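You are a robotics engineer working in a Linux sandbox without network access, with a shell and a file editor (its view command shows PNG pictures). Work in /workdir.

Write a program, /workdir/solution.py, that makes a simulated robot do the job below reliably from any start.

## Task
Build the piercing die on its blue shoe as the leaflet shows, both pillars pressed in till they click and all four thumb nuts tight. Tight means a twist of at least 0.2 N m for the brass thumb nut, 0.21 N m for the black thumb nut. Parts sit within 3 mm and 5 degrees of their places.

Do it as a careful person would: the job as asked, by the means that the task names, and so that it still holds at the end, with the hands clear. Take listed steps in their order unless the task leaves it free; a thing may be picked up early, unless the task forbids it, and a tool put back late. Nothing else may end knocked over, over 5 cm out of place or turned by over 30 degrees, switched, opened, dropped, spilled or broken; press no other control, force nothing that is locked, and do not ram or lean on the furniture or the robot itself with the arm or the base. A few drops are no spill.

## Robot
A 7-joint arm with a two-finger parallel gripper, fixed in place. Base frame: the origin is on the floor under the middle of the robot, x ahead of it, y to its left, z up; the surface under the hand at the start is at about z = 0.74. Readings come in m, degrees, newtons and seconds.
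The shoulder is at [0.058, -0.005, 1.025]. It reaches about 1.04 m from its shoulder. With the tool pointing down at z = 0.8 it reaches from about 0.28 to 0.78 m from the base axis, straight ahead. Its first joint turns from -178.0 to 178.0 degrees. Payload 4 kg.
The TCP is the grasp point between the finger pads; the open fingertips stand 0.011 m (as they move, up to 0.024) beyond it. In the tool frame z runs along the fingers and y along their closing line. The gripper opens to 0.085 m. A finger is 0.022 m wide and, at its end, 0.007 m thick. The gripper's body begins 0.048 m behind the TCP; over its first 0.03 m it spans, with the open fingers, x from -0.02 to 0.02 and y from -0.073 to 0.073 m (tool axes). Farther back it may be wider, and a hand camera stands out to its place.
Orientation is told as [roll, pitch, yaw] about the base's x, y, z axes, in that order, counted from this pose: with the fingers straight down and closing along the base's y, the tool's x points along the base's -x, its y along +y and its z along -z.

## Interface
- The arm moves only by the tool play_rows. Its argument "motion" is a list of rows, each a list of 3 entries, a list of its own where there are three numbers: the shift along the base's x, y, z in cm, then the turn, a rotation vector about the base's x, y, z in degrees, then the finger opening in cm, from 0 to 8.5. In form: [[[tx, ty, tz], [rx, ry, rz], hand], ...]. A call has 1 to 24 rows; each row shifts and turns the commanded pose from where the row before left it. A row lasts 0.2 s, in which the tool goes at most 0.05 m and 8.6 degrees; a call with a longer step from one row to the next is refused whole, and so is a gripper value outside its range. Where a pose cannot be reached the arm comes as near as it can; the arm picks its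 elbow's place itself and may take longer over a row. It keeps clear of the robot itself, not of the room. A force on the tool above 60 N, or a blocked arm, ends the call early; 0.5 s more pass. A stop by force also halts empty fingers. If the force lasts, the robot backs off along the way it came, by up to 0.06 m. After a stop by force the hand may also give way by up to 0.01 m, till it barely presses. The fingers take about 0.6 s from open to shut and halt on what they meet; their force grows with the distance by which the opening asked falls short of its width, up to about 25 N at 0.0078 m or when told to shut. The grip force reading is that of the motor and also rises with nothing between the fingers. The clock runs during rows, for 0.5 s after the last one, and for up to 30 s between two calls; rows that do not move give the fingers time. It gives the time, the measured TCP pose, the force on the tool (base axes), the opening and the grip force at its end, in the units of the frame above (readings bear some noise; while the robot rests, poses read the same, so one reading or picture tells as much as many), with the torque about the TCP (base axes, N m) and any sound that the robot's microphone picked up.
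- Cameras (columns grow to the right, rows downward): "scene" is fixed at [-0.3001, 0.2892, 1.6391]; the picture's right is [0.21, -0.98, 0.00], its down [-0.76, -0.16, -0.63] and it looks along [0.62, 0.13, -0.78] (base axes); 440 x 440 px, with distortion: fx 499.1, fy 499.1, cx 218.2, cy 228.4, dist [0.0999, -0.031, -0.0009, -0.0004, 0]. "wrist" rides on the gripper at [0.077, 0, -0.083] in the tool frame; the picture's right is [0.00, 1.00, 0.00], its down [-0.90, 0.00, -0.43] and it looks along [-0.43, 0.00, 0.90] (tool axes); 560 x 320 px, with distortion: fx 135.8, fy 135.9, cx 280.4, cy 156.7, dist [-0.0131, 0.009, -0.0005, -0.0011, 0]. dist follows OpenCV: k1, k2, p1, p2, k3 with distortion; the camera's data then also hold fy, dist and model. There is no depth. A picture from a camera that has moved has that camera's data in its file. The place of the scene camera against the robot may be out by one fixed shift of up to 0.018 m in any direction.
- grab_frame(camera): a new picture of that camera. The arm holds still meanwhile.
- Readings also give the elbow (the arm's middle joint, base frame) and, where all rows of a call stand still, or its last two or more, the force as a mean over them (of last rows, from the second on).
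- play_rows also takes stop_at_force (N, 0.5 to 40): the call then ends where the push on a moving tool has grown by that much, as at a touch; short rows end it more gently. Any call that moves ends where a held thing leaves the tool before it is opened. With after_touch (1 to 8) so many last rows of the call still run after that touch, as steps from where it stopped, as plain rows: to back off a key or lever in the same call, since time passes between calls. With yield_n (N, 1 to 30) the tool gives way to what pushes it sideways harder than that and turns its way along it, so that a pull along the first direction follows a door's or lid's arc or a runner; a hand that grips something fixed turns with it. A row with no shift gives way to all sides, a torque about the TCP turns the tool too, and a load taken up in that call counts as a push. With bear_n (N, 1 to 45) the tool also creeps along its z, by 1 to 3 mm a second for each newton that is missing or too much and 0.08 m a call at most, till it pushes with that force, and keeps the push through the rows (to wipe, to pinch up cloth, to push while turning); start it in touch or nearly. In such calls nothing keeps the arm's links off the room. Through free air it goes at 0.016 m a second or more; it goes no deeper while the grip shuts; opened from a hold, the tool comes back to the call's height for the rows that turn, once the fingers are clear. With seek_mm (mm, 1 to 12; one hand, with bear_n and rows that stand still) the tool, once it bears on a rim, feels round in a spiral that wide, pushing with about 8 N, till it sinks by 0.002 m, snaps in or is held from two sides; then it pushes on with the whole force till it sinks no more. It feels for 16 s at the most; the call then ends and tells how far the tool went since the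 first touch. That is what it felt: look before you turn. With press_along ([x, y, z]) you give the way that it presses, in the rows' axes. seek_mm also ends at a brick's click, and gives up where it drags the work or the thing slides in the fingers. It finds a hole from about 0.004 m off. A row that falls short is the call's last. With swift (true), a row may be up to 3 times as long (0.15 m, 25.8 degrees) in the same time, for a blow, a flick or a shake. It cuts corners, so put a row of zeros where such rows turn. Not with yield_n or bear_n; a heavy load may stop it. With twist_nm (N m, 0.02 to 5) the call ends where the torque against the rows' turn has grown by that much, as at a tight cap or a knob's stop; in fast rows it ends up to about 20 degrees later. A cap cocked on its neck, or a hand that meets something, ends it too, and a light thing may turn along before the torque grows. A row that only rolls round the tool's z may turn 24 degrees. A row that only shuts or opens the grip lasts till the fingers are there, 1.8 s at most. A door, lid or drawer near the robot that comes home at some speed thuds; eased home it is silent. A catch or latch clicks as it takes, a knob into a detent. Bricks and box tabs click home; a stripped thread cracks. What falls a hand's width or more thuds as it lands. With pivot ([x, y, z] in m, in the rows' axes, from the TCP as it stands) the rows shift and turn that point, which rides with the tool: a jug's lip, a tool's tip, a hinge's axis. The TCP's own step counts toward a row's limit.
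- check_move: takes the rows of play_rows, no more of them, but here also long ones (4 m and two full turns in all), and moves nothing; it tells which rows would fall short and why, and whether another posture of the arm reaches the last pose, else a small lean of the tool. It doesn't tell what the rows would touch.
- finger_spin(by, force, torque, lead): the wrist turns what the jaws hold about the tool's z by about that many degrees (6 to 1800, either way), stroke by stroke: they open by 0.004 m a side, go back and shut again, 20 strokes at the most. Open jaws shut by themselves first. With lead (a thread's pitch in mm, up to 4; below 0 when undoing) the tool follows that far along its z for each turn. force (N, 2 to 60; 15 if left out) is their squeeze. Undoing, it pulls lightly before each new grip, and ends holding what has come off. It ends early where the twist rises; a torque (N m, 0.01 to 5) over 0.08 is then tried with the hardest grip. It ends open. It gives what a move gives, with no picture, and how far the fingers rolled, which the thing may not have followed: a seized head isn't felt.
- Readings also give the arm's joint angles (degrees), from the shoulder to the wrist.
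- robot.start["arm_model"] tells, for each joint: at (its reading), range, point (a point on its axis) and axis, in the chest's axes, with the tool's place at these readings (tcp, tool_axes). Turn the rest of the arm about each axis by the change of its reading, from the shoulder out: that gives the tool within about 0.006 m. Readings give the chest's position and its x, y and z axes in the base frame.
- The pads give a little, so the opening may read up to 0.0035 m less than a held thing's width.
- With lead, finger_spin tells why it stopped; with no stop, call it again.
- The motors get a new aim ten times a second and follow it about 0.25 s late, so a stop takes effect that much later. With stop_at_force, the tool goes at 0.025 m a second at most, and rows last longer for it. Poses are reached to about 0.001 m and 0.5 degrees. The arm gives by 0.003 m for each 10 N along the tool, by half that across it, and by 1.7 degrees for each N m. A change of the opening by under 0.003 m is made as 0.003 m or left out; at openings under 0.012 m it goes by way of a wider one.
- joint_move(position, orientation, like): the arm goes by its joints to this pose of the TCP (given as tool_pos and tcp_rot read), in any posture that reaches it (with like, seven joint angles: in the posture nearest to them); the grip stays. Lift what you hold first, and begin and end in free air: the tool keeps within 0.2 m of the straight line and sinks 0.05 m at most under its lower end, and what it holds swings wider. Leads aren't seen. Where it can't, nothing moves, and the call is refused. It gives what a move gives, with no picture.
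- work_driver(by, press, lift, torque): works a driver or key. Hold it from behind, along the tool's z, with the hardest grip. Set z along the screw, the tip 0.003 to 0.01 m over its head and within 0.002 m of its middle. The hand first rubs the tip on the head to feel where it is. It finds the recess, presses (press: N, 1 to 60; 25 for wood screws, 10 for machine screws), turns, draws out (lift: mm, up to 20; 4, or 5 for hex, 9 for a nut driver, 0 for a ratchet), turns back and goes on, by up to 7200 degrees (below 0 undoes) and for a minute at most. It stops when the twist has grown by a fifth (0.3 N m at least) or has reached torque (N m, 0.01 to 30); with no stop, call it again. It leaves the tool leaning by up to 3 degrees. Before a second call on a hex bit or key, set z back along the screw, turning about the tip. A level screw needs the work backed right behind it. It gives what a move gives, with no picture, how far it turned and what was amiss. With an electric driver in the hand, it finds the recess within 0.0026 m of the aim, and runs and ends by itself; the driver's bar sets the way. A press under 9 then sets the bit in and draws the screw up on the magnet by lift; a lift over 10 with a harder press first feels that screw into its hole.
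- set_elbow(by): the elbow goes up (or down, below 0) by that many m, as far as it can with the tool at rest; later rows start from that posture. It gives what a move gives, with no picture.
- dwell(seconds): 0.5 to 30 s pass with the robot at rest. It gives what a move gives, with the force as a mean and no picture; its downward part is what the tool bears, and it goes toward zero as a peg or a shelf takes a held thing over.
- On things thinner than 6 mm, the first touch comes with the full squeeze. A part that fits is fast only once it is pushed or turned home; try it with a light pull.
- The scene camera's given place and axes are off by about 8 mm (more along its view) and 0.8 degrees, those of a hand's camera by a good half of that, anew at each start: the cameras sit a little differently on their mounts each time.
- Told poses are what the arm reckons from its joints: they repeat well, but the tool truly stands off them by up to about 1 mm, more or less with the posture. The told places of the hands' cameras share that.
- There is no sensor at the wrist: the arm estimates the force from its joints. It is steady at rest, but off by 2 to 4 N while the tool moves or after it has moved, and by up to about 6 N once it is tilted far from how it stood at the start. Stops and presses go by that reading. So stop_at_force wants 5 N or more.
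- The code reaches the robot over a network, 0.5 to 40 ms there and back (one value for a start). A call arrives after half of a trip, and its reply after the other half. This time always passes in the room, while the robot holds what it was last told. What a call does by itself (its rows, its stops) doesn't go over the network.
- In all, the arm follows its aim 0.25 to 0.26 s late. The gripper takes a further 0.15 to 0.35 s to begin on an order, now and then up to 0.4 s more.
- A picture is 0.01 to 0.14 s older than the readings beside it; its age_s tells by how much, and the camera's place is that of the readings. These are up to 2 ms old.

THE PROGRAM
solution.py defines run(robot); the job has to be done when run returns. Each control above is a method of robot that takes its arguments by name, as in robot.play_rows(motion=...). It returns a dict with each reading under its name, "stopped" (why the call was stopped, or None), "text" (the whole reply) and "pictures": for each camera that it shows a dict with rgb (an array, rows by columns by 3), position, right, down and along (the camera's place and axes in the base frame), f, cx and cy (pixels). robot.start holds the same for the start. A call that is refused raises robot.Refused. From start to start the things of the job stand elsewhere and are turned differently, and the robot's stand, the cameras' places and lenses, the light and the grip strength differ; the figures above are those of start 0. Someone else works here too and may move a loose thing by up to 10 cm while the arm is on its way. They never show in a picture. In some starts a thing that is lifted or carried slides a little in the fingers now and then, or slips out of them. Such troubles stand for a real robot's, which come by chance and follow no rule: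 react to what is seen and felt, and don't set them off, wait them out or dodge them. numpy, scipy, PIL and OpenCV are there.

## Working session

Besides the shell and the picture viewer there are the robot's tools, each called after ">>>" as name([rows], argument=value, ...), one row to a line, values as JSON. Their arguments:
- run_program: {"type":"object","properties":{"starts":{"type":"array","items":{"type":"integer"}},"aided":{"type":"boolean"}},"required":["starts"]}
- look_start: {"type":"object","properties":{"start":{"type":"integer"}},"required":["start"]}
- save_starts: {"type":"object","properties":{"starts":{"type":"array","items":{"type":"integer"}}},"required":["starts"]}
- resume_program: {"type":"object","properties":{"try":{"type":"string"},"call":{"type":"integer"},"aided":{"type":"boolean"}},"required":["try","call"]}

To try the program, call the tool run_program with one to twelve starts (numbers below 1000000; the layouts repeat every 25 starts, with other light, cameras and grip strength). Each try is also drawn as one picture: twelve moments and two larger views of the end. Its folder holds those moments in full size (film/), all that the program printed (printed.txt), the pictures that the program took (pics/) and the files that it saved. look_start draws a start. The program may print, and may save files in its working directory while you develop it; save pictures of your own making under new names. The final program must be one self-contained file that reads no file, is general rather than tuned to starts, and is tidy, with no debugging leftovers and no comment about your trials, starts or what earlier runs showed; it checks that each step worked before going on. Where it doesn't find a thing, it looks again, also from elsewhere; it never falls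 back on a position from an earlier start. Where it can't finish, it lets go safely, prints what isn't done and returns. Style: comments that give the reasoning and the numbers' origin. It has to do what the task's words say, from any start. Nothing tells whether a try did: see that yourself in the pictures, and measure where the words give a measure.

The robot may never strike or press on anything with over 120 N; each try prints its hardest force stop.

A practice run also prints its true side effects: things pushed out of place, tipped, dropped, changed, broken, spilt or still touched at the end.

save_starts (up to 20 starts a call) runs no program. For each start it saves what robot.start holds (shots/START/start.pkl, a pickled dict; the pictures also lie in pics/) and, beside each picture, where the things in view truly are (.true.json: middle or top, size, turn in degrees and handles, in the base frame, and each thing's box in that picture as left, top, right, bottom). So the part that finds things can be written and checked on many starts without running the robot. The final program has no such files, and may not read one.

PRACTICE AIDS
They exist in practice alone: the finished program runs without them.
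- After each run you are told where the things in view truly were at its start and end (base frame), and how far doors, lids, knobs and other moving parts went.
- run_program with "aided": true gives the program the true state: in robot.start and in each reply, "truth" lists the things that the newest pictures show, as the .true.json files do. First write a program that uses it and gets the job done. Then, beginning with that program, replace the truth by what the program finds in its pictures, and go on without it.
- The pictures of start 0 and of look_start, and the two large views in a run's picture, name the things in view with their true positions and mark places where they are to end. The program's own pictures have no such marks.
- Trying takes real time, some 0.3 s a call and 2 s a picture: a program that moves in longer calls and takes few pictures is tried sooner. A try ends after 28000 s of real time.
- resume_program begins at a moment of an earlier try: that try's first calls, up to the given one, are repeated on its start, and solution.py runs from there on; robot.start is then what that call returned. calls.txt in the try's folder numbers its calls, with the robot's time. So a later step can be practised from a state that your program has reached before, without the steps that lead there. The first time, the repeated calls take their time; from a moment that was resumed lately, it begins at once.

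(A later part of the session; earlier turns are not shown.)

```bash
cd /workdir; cat dev/src/a_head.py dev/src/b_arm.py
```

```text
"""Builds the piercing die on its blue shoe, in the order of the leaflet."""
import dataclasses
import functools
import itertools

import cv2
import numpy as np
from scipy import ndimage
from scipy.optimize import least_squares
from scipy.spatial.transform import Rotation

MM = 0.001
UP = np.array([0.0, 0.0, 1.0])
TOOL_DOWN = np.diag([-1.0, 1.0, -1.0])  # the tool's axes at roll = pitch = yaw = 0


class Trouble(Exception):
    """A step did not work out; the text says why."""


class Lost(Trouble):
    """A part cannot be found, so that trying again is of no use."""


def unit(v):
    v = np.asarray(v, float)
    return v / np.maximum(np.linalg.norm(v, axis=-1, keepdims=True), 1e-12)


def wrap(degrees):
    return (degrees + 180.0) % 360.0 - 180.0


def turn(axis, degrees):
    return Rotation.from_rotvec(unit(axis) * np.radians(degrees)).as_matrix()


def heading(v):
    return np.degrees(np.arctan2(v[1], v[0]))


def bearing(degrees):
    return np.array([np.cos(np.radians(degrees)), np.sin(np.radians(degrees)), 0.0])


def angle_between(a, b):
    return np.degrees(np.arccos(np.clip(unit(a) @ unit(b), -1, 1)))


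def swing(a, b):
    """The smallest rotation that takes direction a to direction b."""
    axis = np.cross(a, b)
    if np.linalg.norm(axis) < 1e-9:
        axis = np.cross(a, [0.6, 0.8, 0.0])
    return turn(axis, angle_between(a, b))


class Pose:
    """A rigid placement: rotation R, then shift p."""

    def __init__(self, p=(0, 0, 0), R=np.eye(3)):
        self.p, self.R = np.array(p, float), np.array(R, float)

    def __call__(self, points):
        return np.asarray(points, float) @ self.R.T + self.p

    def __matmul__(self, other):
        return Pose(self(other.p), self.R @ other.R)

    def inv(self):
        return Pose(-self.R.T @ self.p, self.R.T)

    def shifted(self, by):
        return Pose(self.p + by, self.R)

    def raised(self, by):
        return self.shifted(UP * by)

    def at_height(self, z):
        return self.raised(z - self.p[2])

    def nudged(self, step):
        """Shifted by step[:3] and turned by the rotation vector step[3:], both in its own axes."""
        return self @ Pose(step[:3], Rotation.from_rotvec(step[3:]).as_matrix())

    def angle_to(self, other):
        return np.degrees(Rotation.from_matrix(other.R @ self.R.T).magnitude())

    @property
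    def axis(self):
        return self.R[:, 2]

    @property
    def yaw(self):
        return heading(self.R[:, 0])

    @property
    def tilt(self):
        return angle_between(self.axis, UP)


def level(p, yaw=0.0):
    return Pose(p, turn(UP, yaw))
# ---------------------------------------------------------------------------------------------
# The arm
# ---------------------------------------------------------------------------------------------

CAMERA_AT = np.array([0.077, 0.0, -0.083])  # in the tool frame
SHOULDER = np.array([0.058, -0.005, 1.025])
UPPER_ARM, FOREARM = 0.4208, 0.3143
FULL_OPEN = 0.085
WRIST_RANGE = 140.0  # the last joint has +-175 degrees; the elbow's swing uses up to 30 of them
WRIST_REACH = (0.255, 0.725)  # by the arm model the wrist can be 0.245 to 0.735 m from the shoulder


def fingertip(width):
    """How far the fingertips stand beyond the TCP. They ride on a 57 mm link, which gives the
    11 mm (open) to 24 mm (nearly shut) of the data sheet."""
    return np.sqrt(0.0572 ** 2 - (width / 2 - 0.005) ** 2) - 0.0326


def tool_pose(p, yaw, pitch=0.0):
    """Fingers down. A positive pitch swings the fingertips towards the camera's side."""
    return Pose(p, turn(UP, yaw) @ turn([0, 1, 0], pitch) @ TOOL_DOWN)


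def tool_yaw(pose):
    """The yaw of a tool whose closing line is about level."""
    return heading(pose.R[:, 1]) - 90.0


def wrist_of(pose):
    """From the shoulder to the middle of the wrist, which lies 0.31 m behind the TCP."""
    return pose.p - 0.31 * pose.axis - SHOULDER


def wrist_angle(pose):
    """About what the last joint reads in this pose: 0 with the camera facing away from the base."""
    return wrap(tool_yaw(pose) - heading(wrist_of(pose)) - 180.0)


def strain(pose):
    """How awkward the pose is for the arm with its elbow up: about 0 at ease, infinite out of reach."""
    wrist = wrist_of(pose)
    out, reach = np.hypot(*wrist[:2]), np.linalg.norm(wrist)
    if not WRIST_REACH[0] < reach < WRIST_REACH[1] or out < 0.15 or abs(wrist_angle(pose)) > WRIST_RANGE:
        return np.inf
    rise = np.arctan2(wrist[2], out) + np.arccos((UPPER_ARM ** 2 + reach ** 2 - FOREARM ** 2) / (2 * UPPER_ARM * reach))
    bend = angle_between(wrist - UPPER_ARM * (np.cos(rise) * bearing(heading(wrist)) + np.sin(rise) * UP), pose.axis)
    if bend > 110:  # the sixth joint ends at 117 degrees
        return np.inf
    # A straight wrist makes its two roll joints spin against each other.
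    return (0.4 * (wrist_angle(pose) / WRIST_RANGE) ** 4 + 0.5 * max(1 - bend / 15, 0)
            + 20 * max(reach - WRIST_REACH[1] + 0.025, WRIST_REACH[0] + 0.025 - reach, 0))


def line(start, end, step, spin=None):
    """Poses from start to end, at most step and 8 degrees apart. The yaw changes by spin (the
    short way if None)."""
    if spin is None:
        spin = wrap(tool_yaw(end) - tool_yaw(start))
    rest = Rotation.from_matrix(start.R.T @ turn(UP, -spin) @ end.R).as_rotvec()
    count = int(np.ceil(max(np.linalg.norm(end.p - start.p) / step,
                            (abs(spin) + np.degrees(np.linalg.norm(rest))) / 8.0, 1e-3) - 1e-6))
    return [Pose(start.p + (end.p - start.p) * t,
                 turn(UP, spin * t) @ start.R @ Rotation.from_rotvec(rest * t).as_matrix())
            for t in np.arange(1, count + 1) / count]


def sweep(start, end, step=0.04):
    """Like line, but on an arc round the base, and without crossing the last joint's stop."""
    arc = wrap(heading(wrist_of(end)) - heading(wrist_of(start)))
    spin = arc + wrist_angle(end) - wrist_angle(start)
    a, b = start.p - SHOULDER, turn(UP, -arc) @ (end.p - SHOULDER)
    length = np.linalg.norm(b - a) + np.radians(abs(arc)) * max(np.hypot(*a[:2]), np.hypot(*b[:2]))
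    poses = line(start, end, step * max(np.linalg.norm(end.p - start.p), 1e-6) / max(length, 1e-6), spin)
    shares = np.arange(1, len(poses) + 1) / len(poses)
    return [Pose(SHOULDER + turn(UP, arc * t) @ (a + (b - a) * t), pose.R) for t, pose in zip(shares, poses)]


class Arm:
    """Moves to absolute poses by way of the relative rows, and keeps track of the commanded pose."""

    def __init__(self, robot):
        self.robot = robot
        self.opening, self.clicked = FULL_OPEN, False
        self._take(robot.start, 1.0)

    def _take(self, reply, trust, aim=None):
        """Notes a reply. The joints stick and slip by 0.5 mm round the commanded pose, so after a
        plain move the reading only gets a share (trust) in the estimate of that pose."""
        rotation = Rotation.from_euler("xyz", reply["tcp_rot"], degrees=True).as_matrix()
        self.pose = Pose(reply["tool_pos"], rotation @ TOOL_DOWN)
        self.width, self.stopped = reply["width"], reply["stopped"]
        if DEBUG: self.reply, self.joints = reply, reply["joint angles"]
        self.clicked |= any(sound in str(reply.get("heard")) for sound in ("snap", "click"))
        if aim is None or self.stopped or np.linalg.norm(aim.p - self.pose.p) > 4 * MM:
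            self.aim = self.pose
        else:
            lag = Rotation.from_matrix(self.pose.R @ aim.R.T).as_rotvec()
            self.aim = Pose(aim.p + trust * (self.pose.p - aim.p),
                            Rotation.from_rotvec(trust * lag).as_matrix() @ aim.R)

    def _rows(self, poses):
        rows, last = [], self.aim
        for pose in poses:
            spin = np.degrees(Rotation.from_matrix(pose.R @ last.R.T).as_rotvec())
            rows.append([((pose.p - last.p) * 100).tolist(), spin.tolist(), self.opening * 100])
            last = pose
        return rows

    def play(self, poses, trust=0.35, **options):
        """Runs through the poses, a row each. True if it got to their end."""
        for first in range(0, len(poses), 24):
            part = poses[first:first + 24]
            self._take(self.robot.play_rows(motion=self._rows(part), **options), trust, part[-1])
            if self.stopped or np.linalg.norm(part[-1].p - self.pose.p) > 8 * MM or part[-1].angle_to(self.pose) > 4:
                return False
        return True

    def follow(self, poses):
        """Runs through the poses, which lie in free air, and comes to rest."""
        if not self.play(poses + poses[-1:] * 2):
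            raise Trouble(f"the arm was held up ({self.stopped or 'out of reach'})")

    def move(self, end, step=0.02):
        self.follow(line(self.aim, end, step))

    def jump(self, pose):
        """Goes to a pose high over the table by the joints, into a posture with the elbow on top."""
        like = [heading(wrist_of(pose)), 20, 0, 90, 0, 70, wrist_angle(pose)]
        angles = Rotation.from_matrix(pose.R @ TOOL_DOWN).as_euler("xyz", degrees=True)
        try:
            self._take(self.robot.joint_move(position=pose.p.tolist(), orientation=angles.tolist(), like=like), 1.0)
        except self.robot.Refused:
            self.play(sweep(self.aim, pose))

    def feel(self, z, force=6.0, step=2 * MM):
        """Goes straight up or down to z, or till the force has changed by that much. True if it was stopped."""
        return not self.play(line(self.aim, self.aim.at_height(z), step), trust=0.2, stop_at_force=force)

    def seek(self, reach_mm, force):
        """Bears down and feels round for a hole."""
        self._take(self.robot.play_rows(motion=self._rows([self.aim] * 3), bear_n=force, seek_mm=reach_mm,
                                        press_along=[0, 0, -1]), 1.0)

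    def roll(self, degrees, step=13.0, lead=0.0, **options):
        """Turns the tool about its own axis, clockwise from above, and sinks by lead for each turn.
        True if it got round. Rows of over 13 degrees outrun the last joint and swing the elbow."""
        angles = np.linspace(0, degrees, int(np.ceil(abs(degrees) / step)) + 1)[1:]
        return self.play([self.aim @ level(UP * lead * angle / 360, angle) for angle in angles], trust=0.0, **options)

    def grip(self, opening):
        self.opening = float(np.clip(opening, 0.0, FULL_OPEN))
        self.play([self.aim], trust=0.0)
```

```bash
cd /workdir; cat dev/src/g_world.py dev/src/h_plan.py
```

```text
# ---------------------------------------------------------------------------------------------
# The workplace, and the room that the hand needs in it
# ---------------------------------------------------------------------------------------------


def block_between(x, y, z):
    return np.array([np.mean(x), np.mean(y), np.ptp(x) / 2, np.ptp(y) / 2, 0.0, *z])


@functools.lru_cache(maxsize=None)
def hand_skin(width_mm):
    """Points on the hand (tool frame) at an opening, and the room to keep round each: little at
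    the pads, whose place is known well, and more where the shape is only sketched."""
    pieces = [(block_between(x, side * np.array(y), z), spacing, room) for side in (1, -1)
              for (x, y, z), spacing, room in zip(finger_boxes(width_mm * MM), (4, 5, 7, 7, 7, 10), (1, 1.5, 2, 2, 2, 3))]
    pieces += [(rod(40, -135, -78), 12, 5), (rod(47, -360, -135), 20, 8),  # gripper's base, wrist
               (box(32, 60, -140, -78, x=-46), 10, 5),  # the box on the base's back
               (box(66, 36, -135, -74, x=70), 10, 5), (box(40, 94, -165, -125, x=60), 14, 6)]  # the cameras
    skins = [skin_points(solid, spacing * MM) for solid, spacing, _ in pieces]
    return np.vstack(skins), np.repeat([room * MM for _, _, room in pieces], [len(skin) for skin in skins])


def gap(points, room, things, enough):
    """The least distance between the points and the things, less the room; at most enough."""
    least = enough
    for thing in things:
        near = np.sum((points - thing.middle) ** 2, 1) < (thing.shape.radius + enough + 0.008) ** 2
        if near.any():
            least = min(least, (thing.distance(points[near]) - room[near]).min())
    return least


def hand_at(tool, width, load=None):
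    """Points on the hand and on its load (a thing in the tool's frame), and the room round each."""
    points, room = hand_skin(round(width / MM))
    if load is not None:
        points, room = np.vstack([points, load.pose(load.shape.skin)]), np.r_[room, 0 * load.shape.skin[:, 0]]
    return tool(points), room


def hand_gap(tool, width, things, enough, load=None):
    return gap(*hand_at(tool, width, load), things, enough)


def lowest(tool, width, load=None):
    return hand_at(tool, width, load)[0][:, 2].min()


def drawn_in(pose):
    """The pose, moved towards or away from the shoulder until the wrist can get there."""
    wrist = wrist_of(pose)
    out = np.hypot(*wrist[:2])
    low, high = (np.sqrt(max(reach ** 2 - wrist[2] ** 2, 0.15 ** 2)) for reach in WRIST_REACH)
    return pose.shifted(bearing(heading(wrist)) * (np.clip(out, low, high) - out))


class World:
    """What is known of the things on the table."""

    def __init__(self, shoe):
        self.shoe = shoe
        self.table = Thing(TABLE, shoe.pose.raised(-SHOE_RISE))
        self.board = self.rack = self.leaflet = self.ground = None
        self.built, self.loose = [], []
        self.phantoms = []  # things that seemed to be there until they were seen from close by
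        self.margin = 0.07  # how far off the board parts are looked for

    def standing(self):
        return [thing for thing in (self.shoe, self.rack, self.leaflet) if thing] + self.built + self.loose

    def near(self, point, but=None):
        return [thing for thing in self.standing() if thing is not but and thing.distance(point) < 0.1]

    def obstacles(self, but=None):
        return [thing for thing in [self.table, self.board] + self.standing() if thing and thing is not but]

    def map_ground(self):
        self.ground = Ground(self.board.pose, self.table.pose.p[2], [self.board, self.shoe, self.rack] + self.built)

    def route(self, start, end, width, load=None):
        """Poses up, across and down again. The way across is as low as leaves 15 mm round the hand
        and its load, but over the tallest loose part (55 mm), wherever that has been put."""
        things, step = self.obstacles(), 0.025 if load else 0.04
        floor = self.shoe.pose.p[2] + 0.043
        least = max(max(pose.p[2] + max(floor - lowest(pose, width, load), 0) for pose in (start, end)), start.p[2])
        best = (-np.inf, None, None)
        for z in least + np.arange(0, 0.22, 0.015):
            first = drawn_in(start.at_height(z))
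            across = [drawn_in(pose) for pose in sweep(first, end.at_height(z), step)]
            room = min(hand_gap(pose, width, things, 0.015, load)
                       for a, b in zip([first] + across, across) for pose in line(a, b, 0.02))
            best = max(best, (room, first, across), key=lambda entry: entry[0])
            if room >= 0.015:
                break
        # A row of rest keeps the arm, which follows 0.25 s late, from cutting a corner.
        up, across, down = line(start, best[1], step), best[2], line(best[2][-1], end, step)
        return up + up[-1:] + across + across[-1:] * bool(down) + down

    def free_spots(self, but=None):
        """Places on the board with 5 cm of room all round, those in easy reach and near but first."""
        spots = self.board.pose(box_corners(np.arange(-0.36, 0.37, 0.02), np.arange(-0.14, 0.15, 0.02), [0]))
        room = np.min([thing.distance(spots + 0.01 * UP) for thing in self.standing() if thing is not but], 0)
        out = np.hypot(*(spots - SHOULDER)[:, :2].T)
        cost = 3 * np.maximum(np.abs(out - 0.48) - 0.07, 0) - 4 * np.minimum(room, 0.08)
        if but is not None:
            cost += 0.3 * np.linalg.norm(spots - but.middle, axis=1)
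        chosen = []
        for i in np.argsort(cost):
            if room[i] > 0.035 and all(np.linalg.norm(spots[i] - other) > 0.07 for other in chosen):
                chosen.append(spots[i])
        return chosen[:4]
# ---------------------------------------------------------------------------------------------
# Choosing grasps and views. Each choice has a cost; 1 is about as bad as a lean of 30 degrees.
# ---------------------------------------------------------------------------------------------

MOST_LEAN = 62.0  # beyond this the gripper's base meets the board before the fingers do


class Seat:
    """A part's place on the shoe, and the height over it at which the part begins to go in."""

    def __init__(self, part, place, height, entry):
        self.part, self.entry = part, entry * MM
        self.local = level(np.r_[place, height] * MM)


@dataclasses.dataclass
class Stop:
    """A pose of the tool at which the fingers open or shut, and how wide they are when open."""
    cost: float
    tool: Pose = None
    opening: float = 0.0
    hold: Pose = None  # the tool in the part's frame


@functools.lru_cache(maxsize=None)
def holds_of(part):
    """The ways to take a part as (cost, tool pose in the part's frame), cheapest first. The fingers
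    close along the part's y; turns about its z are tried later."""
    tip, holds = fingertip(part.width), []
    if part.round:
        # The middle of the pinch lies `down` from the top, `back` from the fingertips and `aside`
        # from the middle of the 22 mm wide pads.
        half = part.depth / 2
        pinches = [(0.0, half, half), (0.6, half, np.clip(half - 1.5 * MM, 3 * MM, 6 * MM))]
        if part is PILLAR:
            pinches.append((0.3, 0.05, 5 * MM))
        for (cost, down, back), aside, lean in itertools.product(pinches, (0, 4, -4, 7, -7), range(-170, 181, 10)):
            holds.append((cost + abs(aside) / 7 + abs(lean) / 30, tool_pose(UP * (part.top - down), 0, lean)
                          @ Pose((-aside * MM, 0, back - tip))))
    else:
        for along, less, lean in itertools.product(range(-56, 57, 7), (0, 3 * MM), range(-30, 31, 10)):
            # A leaning pad dips its corner, so it grips that much higher.
            z = part.top - part.depth + less + 0.011 * abs(np.sin(np.radians(lean)))
            hold = tool_pose((along * MM, 0, z), 0, lean) @ Pose((0, 0, -tip))
            holds.append((2 * droop(part, hold) + 200 * less + abs(lean) / 20, hold))
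    return sorted(holds, key=lambda entry: entry[0])


def pinch(part, hold):
    """How far from its middle a plate is held."""
    return hold((0, 0, fingertip(part.width)))[0]


def droop(part, hold):
    """The twist that a plate's weight puts on the pads, as a share of what they safely bear:
    0.15 N m, which is the 0.55 kg die block taken 28 mm from its middle."""
    volume = np.prod(part.solids[0, 2:4]) * part.top
    return 0.0 if part.round else abs(pinch(part, hold)) * volume / (0.028 * 0.064 * 0.022 * 0.016)


def spins_of(part):
    return [level((0, 0, 0), yaw) for yaw in range(0, 360, 15 if part.round else 180)]


def best_stop(options, part, others, limit, rise, target=None):
    """The cheapest of the options (cost, tool pose, hold) that costs less than limit. The arm must
    reach it, and rise above it, and the fingers need room both open and shut. They open widely
    round a target, which they have to find, and only a little to let go."""
    ranked = []
    for cost, tool, hold in options:
        lean = angle_between(tool.axis, -UP)
        if lean <= MOST_LEAN and cost + lean / 60 < limit:
            ranked.append((cost + lean / 60 + max(strain(tool), strain(tool.raised(rise))), tool, hold))
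    best = Stop(limit)
    for cost, tool, hold in sorted(ranked, key=lambda entry: entry[0]):
        if cost >= best.cost:
            break
        if hand_gap(tool, part.width, others, MM) < 0:
            continue
        for more, extra in ((0.014, 0.0), (0.007, 0.8)) if target else ((0.008, 0.0), (0.005, 0.5)):
            opening = part.width + more
            if hand_gap(tool, opening, others + [target] * bool(target), MM) >= 0:
                # Room at the sides counts; heights are known better, so they are let off 3 mm.
                room = hand_gap(tool.raised(3 * MM), opening, others, 4 * MM)
                total = cost + extra + 2 * (1 - room / (4 * MM))
                if total < best.cost:
                    best = Stop(total, tool, opening, hold)
    return best if best.tool else None


def frames_of(thing):
    """The thing's pose with its y axis level, if it is round; both ways up, if its ends are alike."""
    part, pose = thing.shape, thing.pose
    if not part.round:
        return [pose]
    frames = [pose] + [pose @ Pose(UP * part.top, turn([0, 1, 0], 180))] * part.reversible
    return [Pose(frame.p, turn(UP, heading(frame.axis)) @ turn([0, 1, 0], frame.tilt)) for frame in frames]


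def plan_carry(thing, world, ends, rise, shunned=()):
    """The cheapest pair of stops to take the thing and to leave it, or None. ends(hold) gives the
    options for leaving it. Grasps close to the shunned ones, which have failed, cost more."""
    part, others = thing.shape, world.obstacles(but=thing)
    best, limit = None, 14.0
    for cost, hold in holds_of(part):
        if cost >= limit:
            break
        if droop(part, hold) > 1:
            continue
        picks = [(frame @ spin @ hold) for frame in frames_of(thing) for spin in spins_of(part)]
        options = [(sum(tool.angle_to(other) < 20 for other in shunned), tool, hold) for tool in picks]
        pick = best_stop(options, part, others, limit - cost, 0.04, thing)
        put = pick and best_stop(ends(hold), part, others, limit - cost - pick.cost, rise)
        if put:
            best, limit = (pick, put), cost + pick.cost + put.cost
    return best


def at_seat(seat, world):
    """The options for leaving a part at its seat. A nut is screwed on, so its axis must be the
    tool's. The other round parts slide home by themselves, so they can be let go early; a die
    button has to be, as it ends flush with the block. A plate that is held near an end cocks."""
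    part, pose = seat.part, world.shoe.pose @ seat.local
    if part in TIGHT:
        early = [seat.entry - 2 * MM]
    else:
        early = np.array((9.5, 11.5) if part is BUTTON else (0.5, 2, 4) if part.round else (0,)) * MM

    def ends(hold):
        if part in TIGHT and (angle_between(hold.axis, -UP) > 1 or abs(hold.p[0]) > MM):
            return []
        if not part.round and abs(pinch(part, hold)) > 0.025:
            return []
        stops = [(rise, pose.raised(rise) @ spin @ hold) for rise in early for spin in spins_of(part)]
        # A nut's first stroke should be long, so it starts with the wrist wound back.
        return [(150 * (rise - early[0]) + (part in TIGHT) * (WRIST_RANGE - wrist_angle(tool)) / 100, tool, hold)
                for rise, tool in stops]
    return ends


def set_aside(thing, world):
    """The options for leaving a thing on a free spot of the board, to take it anew from there. It
    rights itself from a little over half the tilt at which it would topple. Failing that, it is
    turned as far as the hand can, or laid down again across the arm's reach."""
    part, spots = thing.shape, world.free_spots(but=thing)
    tilt = min(frame.tilt for frame in frames_of(thing))
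    safe = 0.55 * np.degrees(np.arctan2(part.solids[-1, 4], part.middle[2]))
    tilts = [(0.0, 0.0), (0.8, safe / 2), (1.6, safe)][:3 if part.round else 1] if part.stands else []
    tilts += [(5 + t / 45, t) for t in (45, 60, 75, 90) if t < tilt - 40 or t == 90 and tilt > 70]

    def ends(hold):
        options = []
        for (cost, t), (rank, spot), yaw in itertools.product(tilts, enumerate(spots), range(0, 360, 30)):
            across = heading(spot - SHOULDER) + 90
            if t == 90 and yaw % 180:
                continue
            pose = Pose(spot, turn(UP, across + yaw) @ turn([0, 1, 0], np.copysign(t, hold.axis[0])))
            pose = pose.raised(spot[2] - pose(part.corners)[:, 2].min())
            if part.round or all(gap(pose(part.corners), 0 * part.corners[:, 0], [other], 0.02) >= 0.02
                                 for other in world.standing() if other is not thing):
                options.append((cost + 0.2 * rank, pose @ hold, hold))
        return options
    return ends


def plan_drag(thing, world):
    """Stops to slide a plate, taken by an end, to where the fingers have room at its middle."""
    part, others = thing.shape, world.obstacles(but=thing)
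    standing, rim = [other for other in world.standing() if other is not thing], thing.pose(part.corners)
    options = [(cost, thing.pose @ spin @ hold, hold) for cost, hold in holds_of(part) for spin in spins_of(part)]
    pick = best_stop(options, part, others, np.inf, 0.04, thing)
    if pick is None:
        return None
    slides = []
    for shift in (bearing(way) * far for way in range(0, 360, 20) for far in (0.015, 0.03)):
        gaps = [gap(rim + t * shift, 0 * rim[:, 0], standing, 0.025) for t in (0, 0.3, 0.6, 1)]
        if np.all(np.diff(gaps) > -0.3 * MM) and world.board.distance(thing.middle + shift - UP * part.middle[2]) < MM:
            slides.append((10 * np.linalg.norm(shift) + 200 * (0.025 - gaps[-1]), pick.tool.shifted(shift), pick.hold))
    put = best_stop(slides, part, others, np.inf, 0.04)
    return put and (pick, put)


def viewpoints(point, height, things, yaws, floor, aheads=(CAMERA_AT[0],)):
    """Tool poses, cheapest first, that put the point `height` in front of the camera and `ahead`
    to the camera's side of the tool's axis, with all of the hand above floor. The first yaw is the
    preferred one."""
    ranked = []
    for (i, yaw), pitch, ahead in itertools.product(enumerate(yaws), (0, 15, -15, 30, -30), aheads):
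        tool = tool_pose(point, yaw, pitch) @ Pose((-ahead, 0, -height - CAMERA_AT[2]))
        tool = tool.raised(max(floor - lowest(tool, FULL_OPEN), 0))
        ranked.append((strain(tool) + 0.1 * i + abs(pitch) / 30, tool))
    for cost, tool in sorted(ranked, key=lambda entry: entry[0]):
        if cost < np.inf and hand_gap(tool, FULL_OPEN, things, 0.02) > 0.015:
            yield tool


def about(yaw):
    return yaw + np.array([0, 15, -15, 30, -30, 60, -60])


def views_round(thing, world):
    """Three close poses that see the thing, unhidden, from directions as different as can be."""
    def merit(tool):
        """Up to 60 degrees apart is good; each cm of distance costs 3 degrees."""
        sight = tool(CAMERA_AT) - point
        return (min([60] + [angle_between(sight, other(CAMERA_AT) - point) for other in chosen])
                - 300 * np.linalg.norm(sight) - 10 * strain(tool) - 0.2 * angle_between(tool.axis, -UP))
    point, chosen = thing.middle, []
    hiding = [other for other in world.near(point, but=thing) if other.distance(point) > 4 * MM]
    tools = [tool for tool in viewpoints(point, 0.15, world.obstacles(), range(0, 360, 30),
                                         world.board.pose.p[2] + 0.035, (0.02, 0.077, 0.13))
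             if not any(other.hides(tool(CAMERA_AT), point[None], 3 * MM)[0] for other in hiding)]
    for _ in range(3 if tools else 0):
        chosen.append(max(tools, key=merit))
    return sorted(chosen, key=wrist_angle)
```

```bash
cd /workdir; cat dev/src/i_scout.py; cat dev/build.py; cat dev/lib.py
```

```text
# ---------------------------------------------------------------------------------------------
# Looking round
# ---------------------------------------------------------------------------------------------

# Eight views from 0.26 m cover the board; x and y in the shoe's frame.
SURVEY = np.array([(110, 120), (330, 120), (330, -125), (110, -125),
                   (-110, -125), (-330, -125), (-330, 120), (-110, 120)]) * MM


class Scout:
    """Takes the hand round the workplace, and keeps the world up to date."""

    def __init__(self, robot):
        self.robot, self.arm = robot, Arm(robot)
        self.mount, self.wood, self.world = np.zeros(9), None, None
        self.load = None  # the part in the fingers, as a thing in the tool's frame

    def look(self):
        picture = self.robot.grab_frame(camera="wrist")["pictures"]["wrist"]
        view = View(picture, self.arm.pose, self.arm.width, self.mount)
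        return view if self.wood is None else view.colours(self.wood)

    def go(self, tool, opening=None):
        """Travels to the pose; empty fingers go to the opening on the way."""
        width = self.arm.width
        if opening is not None:
            self.arm.opening, width = opening, max(width, opening)
        self.arm.follow(self.world.route(self.arm.aim, tool, width, self.load))

    def look_from(self, tools):
        """A view from the first of the poses, as a list that is empty if there is none."""
        for tool in tools:
            self.go(tool, FULL_OPEN)
            return [self.look()]
        return []

    def find_shoe(self):
        """Looks down on the likeliest blue slabs in the scene camera's picture, then all round the
        base. From 0.34 m the fingers stay above everything on the table, the leaflet too."""
        scene = View(self.robot.grab_frame(camera="scene")["pictures"]["scene"])
        places = [rough.p for rough, _ in spot_shoe(scene, Grid(level((0.35, 0, 0)), (0.6, 0.85), 0.005), 3)]
        places += [0.55 * bearing(way) + UP * (TABLE_TOP + SHOE_RISE) for way in (0, 30, 60, 90, -30, -60, -90)]
        for place in places:
            for tool in itertools.islice(viewpoints(place, 0.34, [], about(heading(place) + 180), TABLE_TOP + 0.28), 1):
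                self.arm.jump(tool)
                view = self.look()
                for rough, _ in spot_shoe(view, Grid(level(place), (0.3, 0.3), 0.003), 2):
                    shoe = fit_shoe(view, rough)
                    if shoe:
                        return shoe
        raise Trouble("the shoe is not to be seen")

    def touch(self, top, yaws, force=0.0):
        """Touches down on the point with the shut fingertips, and presses on by force. Returns the
        height that it finds."""
        tools = [tool_pose(top + UP * fingertip(0), yaw) for yaw in yaws]
        others = [thing for thing in self.world.obstacles() if thing.distance(top) > 3 * MM]
        tool = min(tools, key=lambda tool: strain(tool) - 200 * hand_gap(tool.raised(3 * MM), 0, others, 5 * MM))
        self.go(tool.raised(0.025), 0.0)
        self.arm.feel(tool.p[2] - 0.025)
        if force:
            self.arm.feel(self.arm.pose.p[2] - 0.025, force, MM)
        z = self.arm.pose.p[2] - fingertip(0)
        self.arm.move(self.arm.aim.raised(0.03))
        return z

    def sweep_board(self, again=0):
        """Views that cover the board. A further round looks from between the places of the last,
        with the hand turned. The fingers stay 3 cm over the pillars in the rack."""
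        shoe, views = self.world.shoe.pose, []
        for place in SURVEY * (1, 1.25, 0.6)[again]:
            views += self.look_from(viewpoints(shoe(np.r_[place, -0.022]), 0.26, self.world.obstacles(),
                                               about(shoe.yaw - 90 + (0, 70, -70)[again]), shoe.p[2] + 0.143))
        return views

    def learn_the_workplace(self):
        shoe = self.find_shoe()
        shoe.pose = shoe.pose.at_height(TABLE_TOP + SHOE_RISE)
        self.world = world = World(shoe)
        outward = heading(shoe.pose.p - SHOULDER) + 180
        close = [view for yaw in (-120, -40, 40, 120) for view in self.look_from(
            viewpoints(shoe.pose.p, 0.17, [], about(outward + yaw), shoe.pose.p[2] + 0.06))]
        # The front of the shoe's middle is bare, and the fingers pass between the studs.
        shoe.pose = shoe.pose.at_height(self.touch(shoe.pose((0, -0.02, 0)), shoe.pose.yaw + np.array([0, 180])))
        world.table.pose = shoe.pose.raised(-SHOE_RISE)
        self.wood = tint_of_wood(shoe, close)
        world.leaflet = find_leaflet(shoe, [view.colours(self.wood) for view in close])
        views = self.sweep_board()
        self.mount = calibrate(shoe, close + views)
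        self.wood = tint_of_wood(shoe, views)
        for view in close + views:
            view.colours(self.wood)
        world.leaflet, world.board = find_leaflet(shoe, close), find_board(shoe, views)
        world.rack = find_rack(world.board, shoe, views)
        world.map_ground()
        self.sort_out(views)

    def missing(self):
        known = [thing.shape for thing in self.world.built + self.world.loose]
        return [part for part, places, _, _ in STEPS for _ in places[known.count(part):]]

    def study(self, rough):
        """Looks closely, from three sides, at what may be a missing part. Notes and returns it."""
        world = self.world
        parts = [part for part in dict.fromkeys(self.missing())
                 if alike_in_colour(part, rough.shape) and part.round == rough.shape.round]
        if not parts or any(overlap(rough, other) for other in world.loose):
            return None
        views = [view for tool in views_round(rough, world) for view in self.look_from([tool])]
        thing, score = identify(parts, rough, world, views) if views else (None, 0.0)
        if DEBUG: print('study', rough.shape.name, '->', thing and (thing.shape.name, round(score, 2), (world.shoe.pose.inv()(thing.middle) * 1000).round(1), round(thing.pose.tilt, 1), round(heading(thing.pose.axis) - world.shoe.pose.yaw)))
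        if score < 0.4:
            world.phantoms.append(rough)
            return None
        world.loose.append(thing)
        return thing

    def sort_out(self, views):
        """Drops the loose things that the views no longer show, and looks for the missing ones."""
        world = self.world
        for thing in list(world.loose):
            near = best_views(views, thing.middle, 2)
            in_rack = not thing.shape.stands and thing.pose.tilt < 1
            if (top_shows(thing, near) if in_rack else
                    search([thing], near, lattice(0.002, MM), world.near(thing.middle, but=thing))[1]) < 0.38:
                world.loose.remove(thing)
        for rough in find_parts(self.missing(), world, views):
            self.study(rough)

    def look_for(self, part):
        """Searches the board, then more widely and from elsewhere, till one such part is known."""
        self.world.phantoms = []
        for again in range(3):
            self.world.margin = 0.2 if again else 0.07
            self.sort_out(self.sweep_board(again))
            if any(thing.shape is part for thing in self.world.loose):
                return
        raise Lost(f"no {part.name} is to be seen")
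"""python3 build.py [dev [N [RUN K]]] : writes /workdir/solution.py; dev keeps the DEBUG lines and logs; N = stop after N parts; RUN K = for resume_program at the start of part K of RUN"""
import glob,sys,re,pickle
src='\n\n'.join(open(f).read().rstrip('\n')+'\n' for f in sorted(glob.glob('/workdir/dev/src/[a-r]_*.py')))
if len(sys.argv)>1:
    res=f'/workdir/runs/{sys.argv[3]}/w/{sys.argv[4]}.pkl' if len(sys.argv)>3 else None
    if res: print('call',pickle.load(open(res,'rb'))['call'])
    src+='\n\nSTOP_AFTER=%s\nRESUME=%r\n'%(sys.argv[2] if len(sys.argv)>2 else 99,res)+open('/workdir/dev/epilogue.py').read()
else:
    src=''.join(l for l in src.splitlines(True) if 'if DEBUG' not in l)
    assert 'DEBUG' not in src
open('/workdir/solution.py','w').write(src)
compile(src,'solution.py','exec'); print(len(src.splitlines()),'lines')
import glob,pickle,time,json,sys,os
sys.path.insert(0,'/workdir/dev')
for _f in sorted(glob.glob('/workdir/dev/src/[a-r]_*.py')): exec(compile(open(_f).read(),_f,'exec'))
from v import grid,up,save,load
def oldview(s,mount=np.zeros(9)):
    r=s['read']; T=Pose(r['tool_pos'],Rotation.from_euler('xyz',r['tcp_rot'],degrees=True).as_matrix()@TOOL_DOWN)
    return View(s,T,r['width'],mount)
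def draw(view,things,k=3,others=(),crop=None,mask=True,gain=1.3):
    im=np.clip(up(view.rgb,k)*gain,0,255).astype('u1').copy()
    if mask:
        for c in cv2.findContours(cv2.resize(view.free,None,fx=k,fy=k,interpolation=cv2.INTER_NEAREST),cv2.RETR_LIST,cv2.CHAIN_APPROX_SIMPLE)[0]: cv2.polylines(im,[c],True,(255,0,255),1)
    for t in things:
        P,T,vis=t.shape.outline(t.pose.inv()(view.camera.p)[None]); W=t.pose(P[0,vis[0]])
        for o in others:
            if o is not t: W=W[~o.hides(view.camera.p,W+unit(view.camera.p-W)*MM)]
        for u in view.project(W):
            if abs(u).max()<2000: cv2.circle(im,tuple(np.round(((u+.5)*k-.5)*16).astype(int)),14,(0,255,0),-1,cv2.LINE_AA,4)
    if crop is not None:
        c=np.round((view.project(crop[0])+.5)*k).astype(int); h=crop[1]*k
        im=np.pad(im,((h,h),(h,h),(0,0))); c=np.clip(c,0,[im.shape[1]-2*h,im.shape[0]-2*h]); im=im[c[1]:c[1]+2*h,c[0]:c[0]+2*h]
    return im
def truth(s):
    out=[]
    for k in (s%25,s%25+25):
        for c in('scene','wrist'):
            f=f'/workdir/shots/{k}/pics/000_{c}.true.json'
            if os.path.exists(f):
                for t in json.load(open(f))['things']:
                    if not any(t['name']==o['name'] and np.linalg.norm(np.subtract(t['centre'],o['centre']))<0.006 for o in out): out.append(t)
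    return out
def true_shoe(s):
    pin=[t for t in truth(s) if t['name']=='stop pin'][0]
    return (level(pin['centre'],pin['yaw'])@Pose([0.2,-0.08,0])).at_height(0.774)

def survey_of(run):
    S=load(run); c=pickle.load(open(f'/workdir/runs/{run}/cal2.pkl','rb'))
    return [oldview(s,c['mount']) for s in S],Thing(SHOE,Pose(c['p'],c['R'])),S
RUNS=['014_start0']+[f'015_start{i}' for i in (1,2,3,4,30,6,7)]+['014_start8']+[f'015_start{i}' for i in (9,10,11,12)]
def start_of(r): return int(r.split('start')[1])
DEBUG=False
SH={s.name:s for s in [SHOE,BOARD,RACK,LEAFLET]+[x[0] for x in STEPS]}
def _th(d): return d and Thing(SH[d[0]],Pose(d[1],d[2]))
def pic(run,n,mount=None):
    d=pickle.load(open(f'/workdir/runs/{run}/v/{n}.pkl','rb')); v=oldview(d,d['mount'] if mount is None else mount); v.d=d
    if d['wood'] is not None: v.colours(d['wood'])
    v.load=_th(d['load']); v.held=v.load and Thing(v.load.shape,v.tool@v.load.pose)
    return v
def world_at(run,n):
    W=pic(run,n).d['world']; f=[_th(x) for x in W['fixed']]; w=World(f[0]); w.board,w.rack,w.leaflet=f[1:]
    w.built=[_th(x) for x in W['built']]; w.loose=[_th(x) for x in W['loose']]
    if w.rack: w.map_ground()
    return w
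```

```bash
cd /workdir; cat dev/src/j_job.py
```

```text
# ---------------------------------------------------------------------------------------------
# Building
# ---------------------------------------------------------------------------------------------

HOSTS = {BUTTON: BLOCK, PUNCH: HOLDER, SHANK: HOLDER, BLACK_NUT: HOLDER}  # the others sit on the shoe
THREAD_PITCH = 1.25 * MM  # M8
TRIES = 7


class Builder(Scout):
    def __init__(self, robot):
        super().__init__(robot)
        self.origin = None  # where the fingers took the load
        self.shunned = []  # grasps that have failed on the present part
        self.at_seat = False  # whether the present part may have been left at its seat

    def build(self):
        self.learn_the_workplace()
        for part, places, height, entry in STEPS:
            for place in places:
                self.install(Seat(part, place, height, entry))

    def install(self, seat):
        """Gets one part into its seat. After any mishap it looks at the seat and the board anew."""
        world, part, reason = self.world, seat.part, "it could not be taken in a way that fits"
        self.shunned, self.at_seat, self.arm.clicked, stale = [], False, False, False
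        for _ in range(TRIES):
            try:
                if not (self.at_seat and self.recover_at(seat)):
                    if stale or not any(thing.shape is part for thing in world.loose):
                        stale = False
                        self.look_for(part)
                    if not self.fetch_and_fit(seat):
                        continue
                world.built.append(Thing(part, world.shoe.pose @ seat.local))
                world.map_ground()
                return
            except Lost:
                raise
            except (Trouble, self.robot.Refused) as trouble:
                if DEBUG: print('TROUBLE', trouble)
                reason, stale = trouble, True
                self.let_go()
        raise Trouble(f"{part.name}: {reason}")

    def fetch_and_fit(self, seat):
        """Fits the handiest of the loose parts and returns True, or else moves one to where it
        can be taken better and returns False."""
        world = self.world
        things = [thing for thing in world.loose if thing.shape is seat.part]
        plans = [(plan, thing) for thing in things
                 for plan in [plan_carry(thing, world, at_seat(seat, world), seat.entry + 0.015, self.shunned)] if plan]
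        if not plans:
            self.move_aside(things)
            return False
        (pick, put), thing = min(plans, key=lambda entry: sum(stop.cost for stop in entry[0]))
        if DEBUG: print('plan', seat.part.name, round(pick.cost, 1), round(put.cost, 1), 'lean', round(angle_between(pick.tool.axis, -UP)), round(angle_between(put.tool.axis, -UP)), 'wrist', round(wrist_angle(pick.tool)), round(wrist_angle(put.tool)))
        self.take(thing, pick)
        self.lift()
        self.go(put.tool.raised(seat.entry + 0.012 - self.early(seat, put)))
        self.at_seat = True
        if seat.part in TIGHT:
            self.screw_on(seat)
        else:
            self.insert(seat, put)
        if not self.settle(seat, self.find_at(seat, [self.look()])[0]):
            raise Trouble("it is not home")
        return True

    def early(self, seat, put):
        """How far over its seat the plan lets go of the part."""
        return (put.tool @ put.hold.inv()).p[2] - self.world.shoe.pose(seat.local.p)[2]

    def move_aside(self, things):
        world = self.world
        for thing in things:
            plan = plan_carry(thing, world, set_aside(thing, world), 0.04, self.shunned)
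            slide = plan is None and not thing.shape.round
            plan = plan_drag(thing, world) if slide else plan
            if plan:
                break
        else:
            raise Trouble("the fingers have no room to take it")
        pick, put = plan
        if DEBUG: print('aside', thing.shape.name, round(pick.cost, 1), round(put.cost, 1), 'lean', round(angle_between(pick.tool.axis, -UP)), round(angle_between(put.tool.axis, -UP)), 'wrist', round(wrist_angle(pick.tool)), round(wrist_angle(put.tool)), 'tilt', round((put.tool @ put.hold.inv()).tilt))
        self.take(thing, pick)
        if slide:
            self.arm.move(self.arm.aim.shifted(put.tool.p - pick.tool.p), 4 * MM)
        else:
            self.lift()
            self.go(put.tool.raised(0.03))
            self.arm.feel(put.tool.p[2] + 6 * MM, 8, 5 * MM)
            self.arm.feel(put.tool.p[2] - 0.5 * MM)
        moved = Thing(thing.shape, self.arm.pose @ self.load.pose)
        self.release(put.opening)
        self.study(moved)

    def take(self, thing, pick):
        """Looks at the thing once more from just over it, as it may have been moved, and grips it."""
        arm, world, part = self.arm, self.world, thing.shape
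        top = thing.pose(part.corners)[:, 2].max()
        rise = max(top + 0.02, world.board.pose.p[2] + 0.05) - lowest(pick.tool, pick.opening)
        self.go(pick.tool.raised(max(min(rise, 0.07), 0.04)), pick.opening)
        pose = seen_again(thing, world, self.look())
        world.loose.remove(thing)
        if pose is None:
            raise Trouble("it is no longer where it was")
        tool = pose @ thing.pose.inv() @ pick.tool
        if DEBUG: print('take', ((pose.p - thing.pose.p) * 1000).round(1), 'joints', np.round(arm.joints))
        arm.move(tool.at_height(arm.aim.p[2]))
        self.shunned.append(tool)
        if arm.feel(tool.p[2] + 0.012, 8, 5 * MM) or arm.feel(tool.p[2], 8, 3 * MM):
            raise Trouble("the fingers met something on the way down")
        arm.grip(0.0)
        if DEBUG: print('grip', arm.width, ((arm.pose.p - tool.p) * 1000).round(1))
        # The pads give, so the opening reads up to 3.5 mm less than the part's width.
        if not -4 * MM < arm.width - part.width < 2 * MM:
            raise Trouble("the fingers did not close on it squarely")
        # Shutting centres and squares the part; along the pads it stays where it lay.
        off = arm.pose.inv() @ tool
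        pitch = np.degrees(Rotation.from_matrix(off.R).as_rotvec()[1])
        self.load = Thing(part, Pose(off.p * [1, 0, 1], turn([0, 1, 0], pitch)) @ pick.hold.inv())
        self.origin = arm.aim
        tipped = thing.pose.tilt > 1
        self.gauge(self.look(), slack_of((1, 0.3, 0.5 if tipped else 0), (0, 2 if tipped else 0.3, 0)))

    def gauge(self, view, slack):
        """Corrects the load's place in the fingers from a view. One view tells little about how far
        away the load is, so its depth in the fingers is only changed much if it has clearly slid."""
        tool, load = self.arm.pose, self.load
        pads = tool @ Pose(UP * (fingertip(load.shape.width) - load.shape.depth / 2))
        held = Thing(load.shape, tool @ load.pose)
        slides = box_corners(np.arange(-3, 4) * MM, [0], np.arange(-3, 13) * MM) @ tool.R.T
        slid, score = search([held], [view], slides)
        before = search([held], [view], slides[np.linalg.norm(slides, axis=1) < 1.5 * MM])[1]
        if DEBUG: print('slide', round(score, 2), round(before, 2), ((slid.pose.p - held.pose.p) @ tool.R * 1000).round(1), 'SLID' * bool(score > before + 0.06))
        if score > before + 0.06:
            held, slack = slid, np.maximum(slack, slack_of((1, 0, 1), (0, 2, 0)))
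        pose, share = refine(held, [view], slack, self.world.near(pads.p), (2, 1.5), pads)
        if DEBUG: print('gauge', ((pose(load.shape.middle) - tool(load.middle)) @ tool.R * 1000).round(1), round(pose.angle_to(tool @ load.pose), 1), round(share, 2))
        load.pose = tool.inv() @ pose

    def lift(self):
        """Straight up, which also draws a part out of its hole."""
        self.arm.move(self.arm.aim.raised(0.04), 0.01)

    def holding(self):
        return self.load is not None and self.arm.opening == 0 and self.arm.width > self.load.shape.width - 5 * MM

    def release(self, opening, rise=0.04):
        self.arm.grip(opening)
        self.load = None
        self.arm.play(line(self.arm.aim, self.arm.aim.raised(0.012), 6 * MM))
        self.arm.move(drawn_in(self.arm.aim.raised(rise - 0.012)))

    def let_go(self):
        """Puts a held part back where it came from, unless it is stuck, and takes the hand up."""
        arm = self.arm
        arm.grip(arm.opening)
        if self.holding() and not arm.feel(arm.aim.p[2] + 0.04, 15, 4 * MM):
            arm.play(self.world.route(arm.aim, self.origin.raised(0.04), arm.width, self.load))
            if arm.feel(self.origin.p[2]) and not self.load.shape.stands:
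                arm.seek(3, 8)
        arm.grip(max(arm.width + 7 * MM, arm.opening))
        self.load = None
        arm.play(line(arm.aim, drawn_in(arm.aim.at_height(max(arm.aim.p[2] + 0.06, TABLE_TOP + 0.24))), 0.02))
        if self.world is not None:
            centre = self.world.shoe.pose.p
            arm.jump(tool_pose(0.8 * centre * [1, 1, 0] + UP * (TABLE_TOP + 0.31), heading(centre) + 180))

    def seat_in(self, seat, views, load=()):
        """The seat's pose as the views have it, from the edges of what it lies on."""
        world = self.world
        host = next((thing for thing in world.built if thing.shape is HOSTS.get(seat.part)), world.shoe)
        seen, share = refine(host, views, slack_of((1.5, 1.5, 0.5), (0, 0, 0.5)), [world.shoe, *world.built, *load])
        if DEBUG: print('aim', (((seen @ host.pose.inv() @ world.shoe.pose @ seat.local).p - world.shoe.pose(seat.local.p)) @ world.shoe.pose.R * 1000).round(1), round(wrap(seen.yaw - host.pose.yaw), 2), round(share, 2), [round(t.pose.tilt, 1) for t in load])
        return seen @ host.pose.inv() @ world.shoe.pose @ seat.local

    def aim_at(self, seat):
        """The tool pose that puts the load on its seat. One view shows both, so the errors of the
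        camera and of the arm's posture cancel."""
        part, view = seat.part, self.look()
        if not self.holding():
            raise Trouble("it slipped out of the fingers")
        self.gauge(view, slack_of((0.5, 0.3, 0), (0, 0.7, 0)))
        held = Thing(part, self.arm.pose @ self.load.pose)
        target = self.seat_in(seat, [view], [held])
        if part.round:
            target.R = swing(held.pose.axis, UP) @ held.pose.R
        elif abs(wrap(target.yaw - held.pose.yaw)) > 90:
            target = target @ level((0, 0, 0), 180)
        return target @ self.load.pose.inv()

    def insert(self, seat, put):
        """Lowers the load into its seat. Where it lands on a rim, it feels round for the hole."""
        arm, part, early = self.arm, seat.part, self.early(seat, put)
        for _ in range(3):
            tool = self.aim_at(seat)
            # A part that is let go early stops there; the others go down till they bear.
            end = tool.p[2] + (early if early > MM else -3 * MM)
            near = tool.p[2] + early + (4 * MM if part is not BUTTON else 2 * MM)
            arm.clicked = False
            arm.move(tool.at_height(max(arm.aim.p[2], tool.p[2] + seat.entry + 6 * MM)))
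            arm.move(tool.raised(seat.entry + 6 * MM), 0.01)
            met = arm.feel(tool.p[2] + seat.entry - 5 * MM)
            met = met or arm.feel(max(end, near + 4 * MM), 7, 4 * MM) or arm.feel(end)
            if DEBUG: print('down', round((arm.pose.p[2] - tool.p[2]) * 1000, 1), ((arm.pose.p - tool.p) * 1000).round(1)[:2], np.round(arm.reply['wrist_force']), arm.stopped)
            for reach in (2, 4):
                if arm.pose.p[2] > near and self.holding():
                    arm.seek(reach, 11)
                    if DEBUG: print('seek', round((arm.pose.p[2] - tool.p[2]) * 1000, 1), ((arm.pose.p - tool.p) * 1000).round(1)[:2], arm.stopped)
                    if near < arm.pose.p[2] < tool.p[2] + seat.entry - 4 * MM:
                        arm.feel(end, 10)
            if not self.holding():
                raise Trouble("it slipped out of the fingers")
            if arm.pose.p[2] <= near:
                break
            arm.move(arm.aim.at_height(tool.p[2] + seat.entry + 0.012), 0.01)
        else:
            raise Trouble("it does not go in")
        if part is PILLAR and not arm.clicked:
            # It clicks at 12 to 20 N, on top of the push that stopped the way down.
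            arm.feel(arm.pose.p[2] - 0.01, 22, MM)
            if DEBUG: print('press', round((arm.pose.p[2] - tool.p[2]) * 1000, 1), arm.clicked, np.round(arm.reply['wrist_force']))
        self.release(put.opening)

    def find_at(self, seat, views):
        """The part as it is at its seat, where it may stand high or, if a plate, cocked on its
        studs, and the score."""
        world, part = self.world, seat.part
        known = world.shoe.pose @ seat.local
        home = self.seat_in(seat, views, [Thing(part, known)])
        # Each step of the pitch moves a plate's ends by 2 mm.
        pitches = [0] if part.round else np.arange(-4, 5) * np.degrees(2 * MM / part.high[0])
        # The search starts 1 mm up, so that the block does not hide a flush button's rim.
        tries = [Thing(part, home @ Pose(UP * MM, turn([0, 1, 0], pitch))) for pitch in pitches]
        shifts = box_corners(*[np.arange(-1, 2) * 0.5 * MM] * 2, np.arange(-2, seat.entry / MM + 2) * MM)
        found, score = search(tries, views, shifts, world.built + [world.shoe])
        if DEBUG: print('seated', round(score, 2), ((found.pose.p - home.p) * 1000).round(1), round(found.pose.tilt, 1))
        return Thing(part, known @ home.inv() @ found.pose), score

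    def recover_at(self, seat):
        """After a mishap at the seat: True if the part is there and could be got home. If it is
        there but will not go home, it counts as loose again."""
        world, part, home = self.world, seat.part, self.world.shoe.pose @ seat.local
        tools = views_round(Thing(part, home), world)
        views = [view for tool in tools for view in self.look_from([tool])]
        found, score = self.find_at(seat, views) if views else (None, 0.0)
        if score < 0.42:
            return False
        world.loose = [thing for thing in world.loose if not overlap(thing, found)]
        if part in TIGHT:
            left = max(found.pose.p[2] - home.p[2], 0)
            tool = tool_pose(home.p + UP * (left + part.foot + fingertip(part.width)), heading(home.p - SHOULDER) + 180)
            self.go(tool.raised(0.04), part.width + 0.012)
            self.arm.feel(tool.p[2])
            self.run_down(part, home.p, left)
            found, _ = self.find_at(seat, [self.look()])
        if self.settle(seat, found):
            return True
        world.loose.append(found)
        return False

    def settle(self, seat, found):
        """Whether the part, as found, is home. If it seems not to be, the fingertips press on it
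        and feel its height; a cocked plate comes free when its high end is pressed."""
        part, home = seat.part, self.world.shoe.pose @ seat.local
        # A plate's face is bare between the studs and the holes next to them.
        spots = np.array([[x * part.high[0], 0, part.top] for x in ([0] if part.round else [-0.57, 0.57])])
        highs = np.maximum((found.pose(spots) - home(spots))[:, 2], 0)
        if part is SPRING:
            return highs.max() < 4 * MM  # the pillar is in the fingertips' way
        for force in (35, 45) if part is PILLAR else (20, 35):
            if np.abs(highs).max() < 1.5 * MM and (part is not PILLAR or self.arm.clicked):
                return True
            for i in np.argsort(-highs):
                top = home(spots[i])
                highs[i] = self.touch(top + UP * max(highs[i], 0), range(0, 360, 15), force) - top[2]
            if DEBUG: print('touched', (highs * 1000).round(1), self.arm.clicked)
        return np.abs(highs).max() < 2 * MM and (part is not PILLAR or self.arm.clicked)

    def screw_on(self, seat):
        """Starts the nut on its stud, and runs it down."""
        arm = self.arm
        for wobble in np.array([0.6, 1.3, 2.0]) * MM:
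            tool = self.aim_at(seat)
            axis = tool(self.load.pose.p)
            arm.move(tool.raised(seat.entry + 5 * MM), 0.01)
            arm.feel(tool.p[2] + 2 * MM, 5, MM)
            if DEBUG: print('nut down', round((arm.pose.p[2] - tool.p[2]) * 1000, 1), ((arm.pose.p - tool.p) * 1000).round(1)[:2], np.round(arm.reply['wrist_force']), self.load.pose.p.round(4))
            # The first stroke is about the nut's own axis, which circles a little to find the stud's tip.
            stroke = wrist_angle(arm.aim) + WRIST_RANGE
            circling = [(stroke * t, wobble * np.sin(np.pi * t) * bearing(1080 * t)) for t in np.arange(1, 37) / 36]
            arm.play([level(axis + aside - UP * THREAD_PITCH * angle / 360, -angle) @ Pose(-axis) @ arm.aim
                      for angle, aside in circling], trust=0.0)
            arm.feel(tool.p[2] + 2 * MM, 5, MM)
            if DEBUG: print('first stroke', round((arm.pose.p[2] - tool.p[2]) * 1000, 1), np.round(arm.reply['wrist_force']))
            # A nut that is on does not let itself be pushed aside. (A pull would lift the holder.)
            start = arm.aim
            caught = not arm.play(line(start, start @ Pose((0, 5 * MM, 0)), MM), trust=0.0, stop_at_force=8)
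            if DEBUG: print('nudge', ((arm.pose.p - start.p) * 1000).round(1), caught, np.round(arm.reply['wrist_force']))
            if not self.holding():
                raise Trouble("it slipped out of the fingers")
            if caught and start.p[2] - tool.p[2] < seat.entry + 2 * MM:
                arm.move(start)
                self.load = None
                return self.run_down(seat.part, axis, start.p[2] - tool.p[2])
            if arm.feel(tool.p[2] + seat.entry + 0.012, 15):
                break
            arm.roll(-stroke)
        raise Trouble("its thread does not catch")

    def run_down(self, part, axis, left):
        """Turns the nut, which has about `left` to go, down its stud in strokes till it is tight.
        The twist reading wanders by 0.1 N m, so it asks for more than the task does, and only
        believes it when three strokes in a row, each from a new grip, are stopped by it."""
        arm, opening, stops = self.arm, part.width + 6 * MM, 0
        for _ in range(24):
            arm.grip(opening)
            if wrist_angle(arm.aim) < -80:
                arm.roll(wrist_angle(arm.aim) - WRIST_RANGE)
            # The tool is on the stud's axis, with the fingertips at the foot of the nut's rim.
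            centre = axis + UP * (part.foot + fingertip(part.width) + max(left, 0))
            arm.play([Pose(centre, swing(arm.aim.axis, -UP) @ arm.aim.R)] * 2)
            arm.grip(0.0)
            before = wrist_angle(arm.aim)
            free = arm.roll(before + WRIST_RANGE, 8 if stops else 13, THREAD_PITCH, twist_nm=TIGHT[part] + 0.07)
            turned = before - wrist_angle(arm.aim)
            left -= THREAD_PITCH * turned / 360
            stops = 0 if free else stops + 1 if turned < 45 else 1
            if DEBUG: print('stroke', round(left * 1000, 1), round(before), round(turned), stops, arm.reply['torque'][2], np.round(arm.reply['wrist_force']), np.round(arm.joints), arm.width, arm.reply['grip_force'])
            if stops == 3:
                # A last pinch takes it to where the pads slip, at about 0.4 N m.
                arm.roll(15, 5)
                if DEBUG: print('pinch', arm.reply['torque'][2])
                return self.release(opening)
        raise Trouble("it does not get tight")


def run(robot):
    builder = Builder(robot)
    try:
        builder.build()
        print("The die is built.")
    except (Trouble, robot.Refused) as trouble:
        built = builder.world.built if builder.world else []
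        parts = [part.name for part, places, _, _ in STEPS for _ in places][len(built):]
        print(f"Stopped: {trouble}. Not fitted: {', '.join(parts)}.")
    builder.let_go()
```

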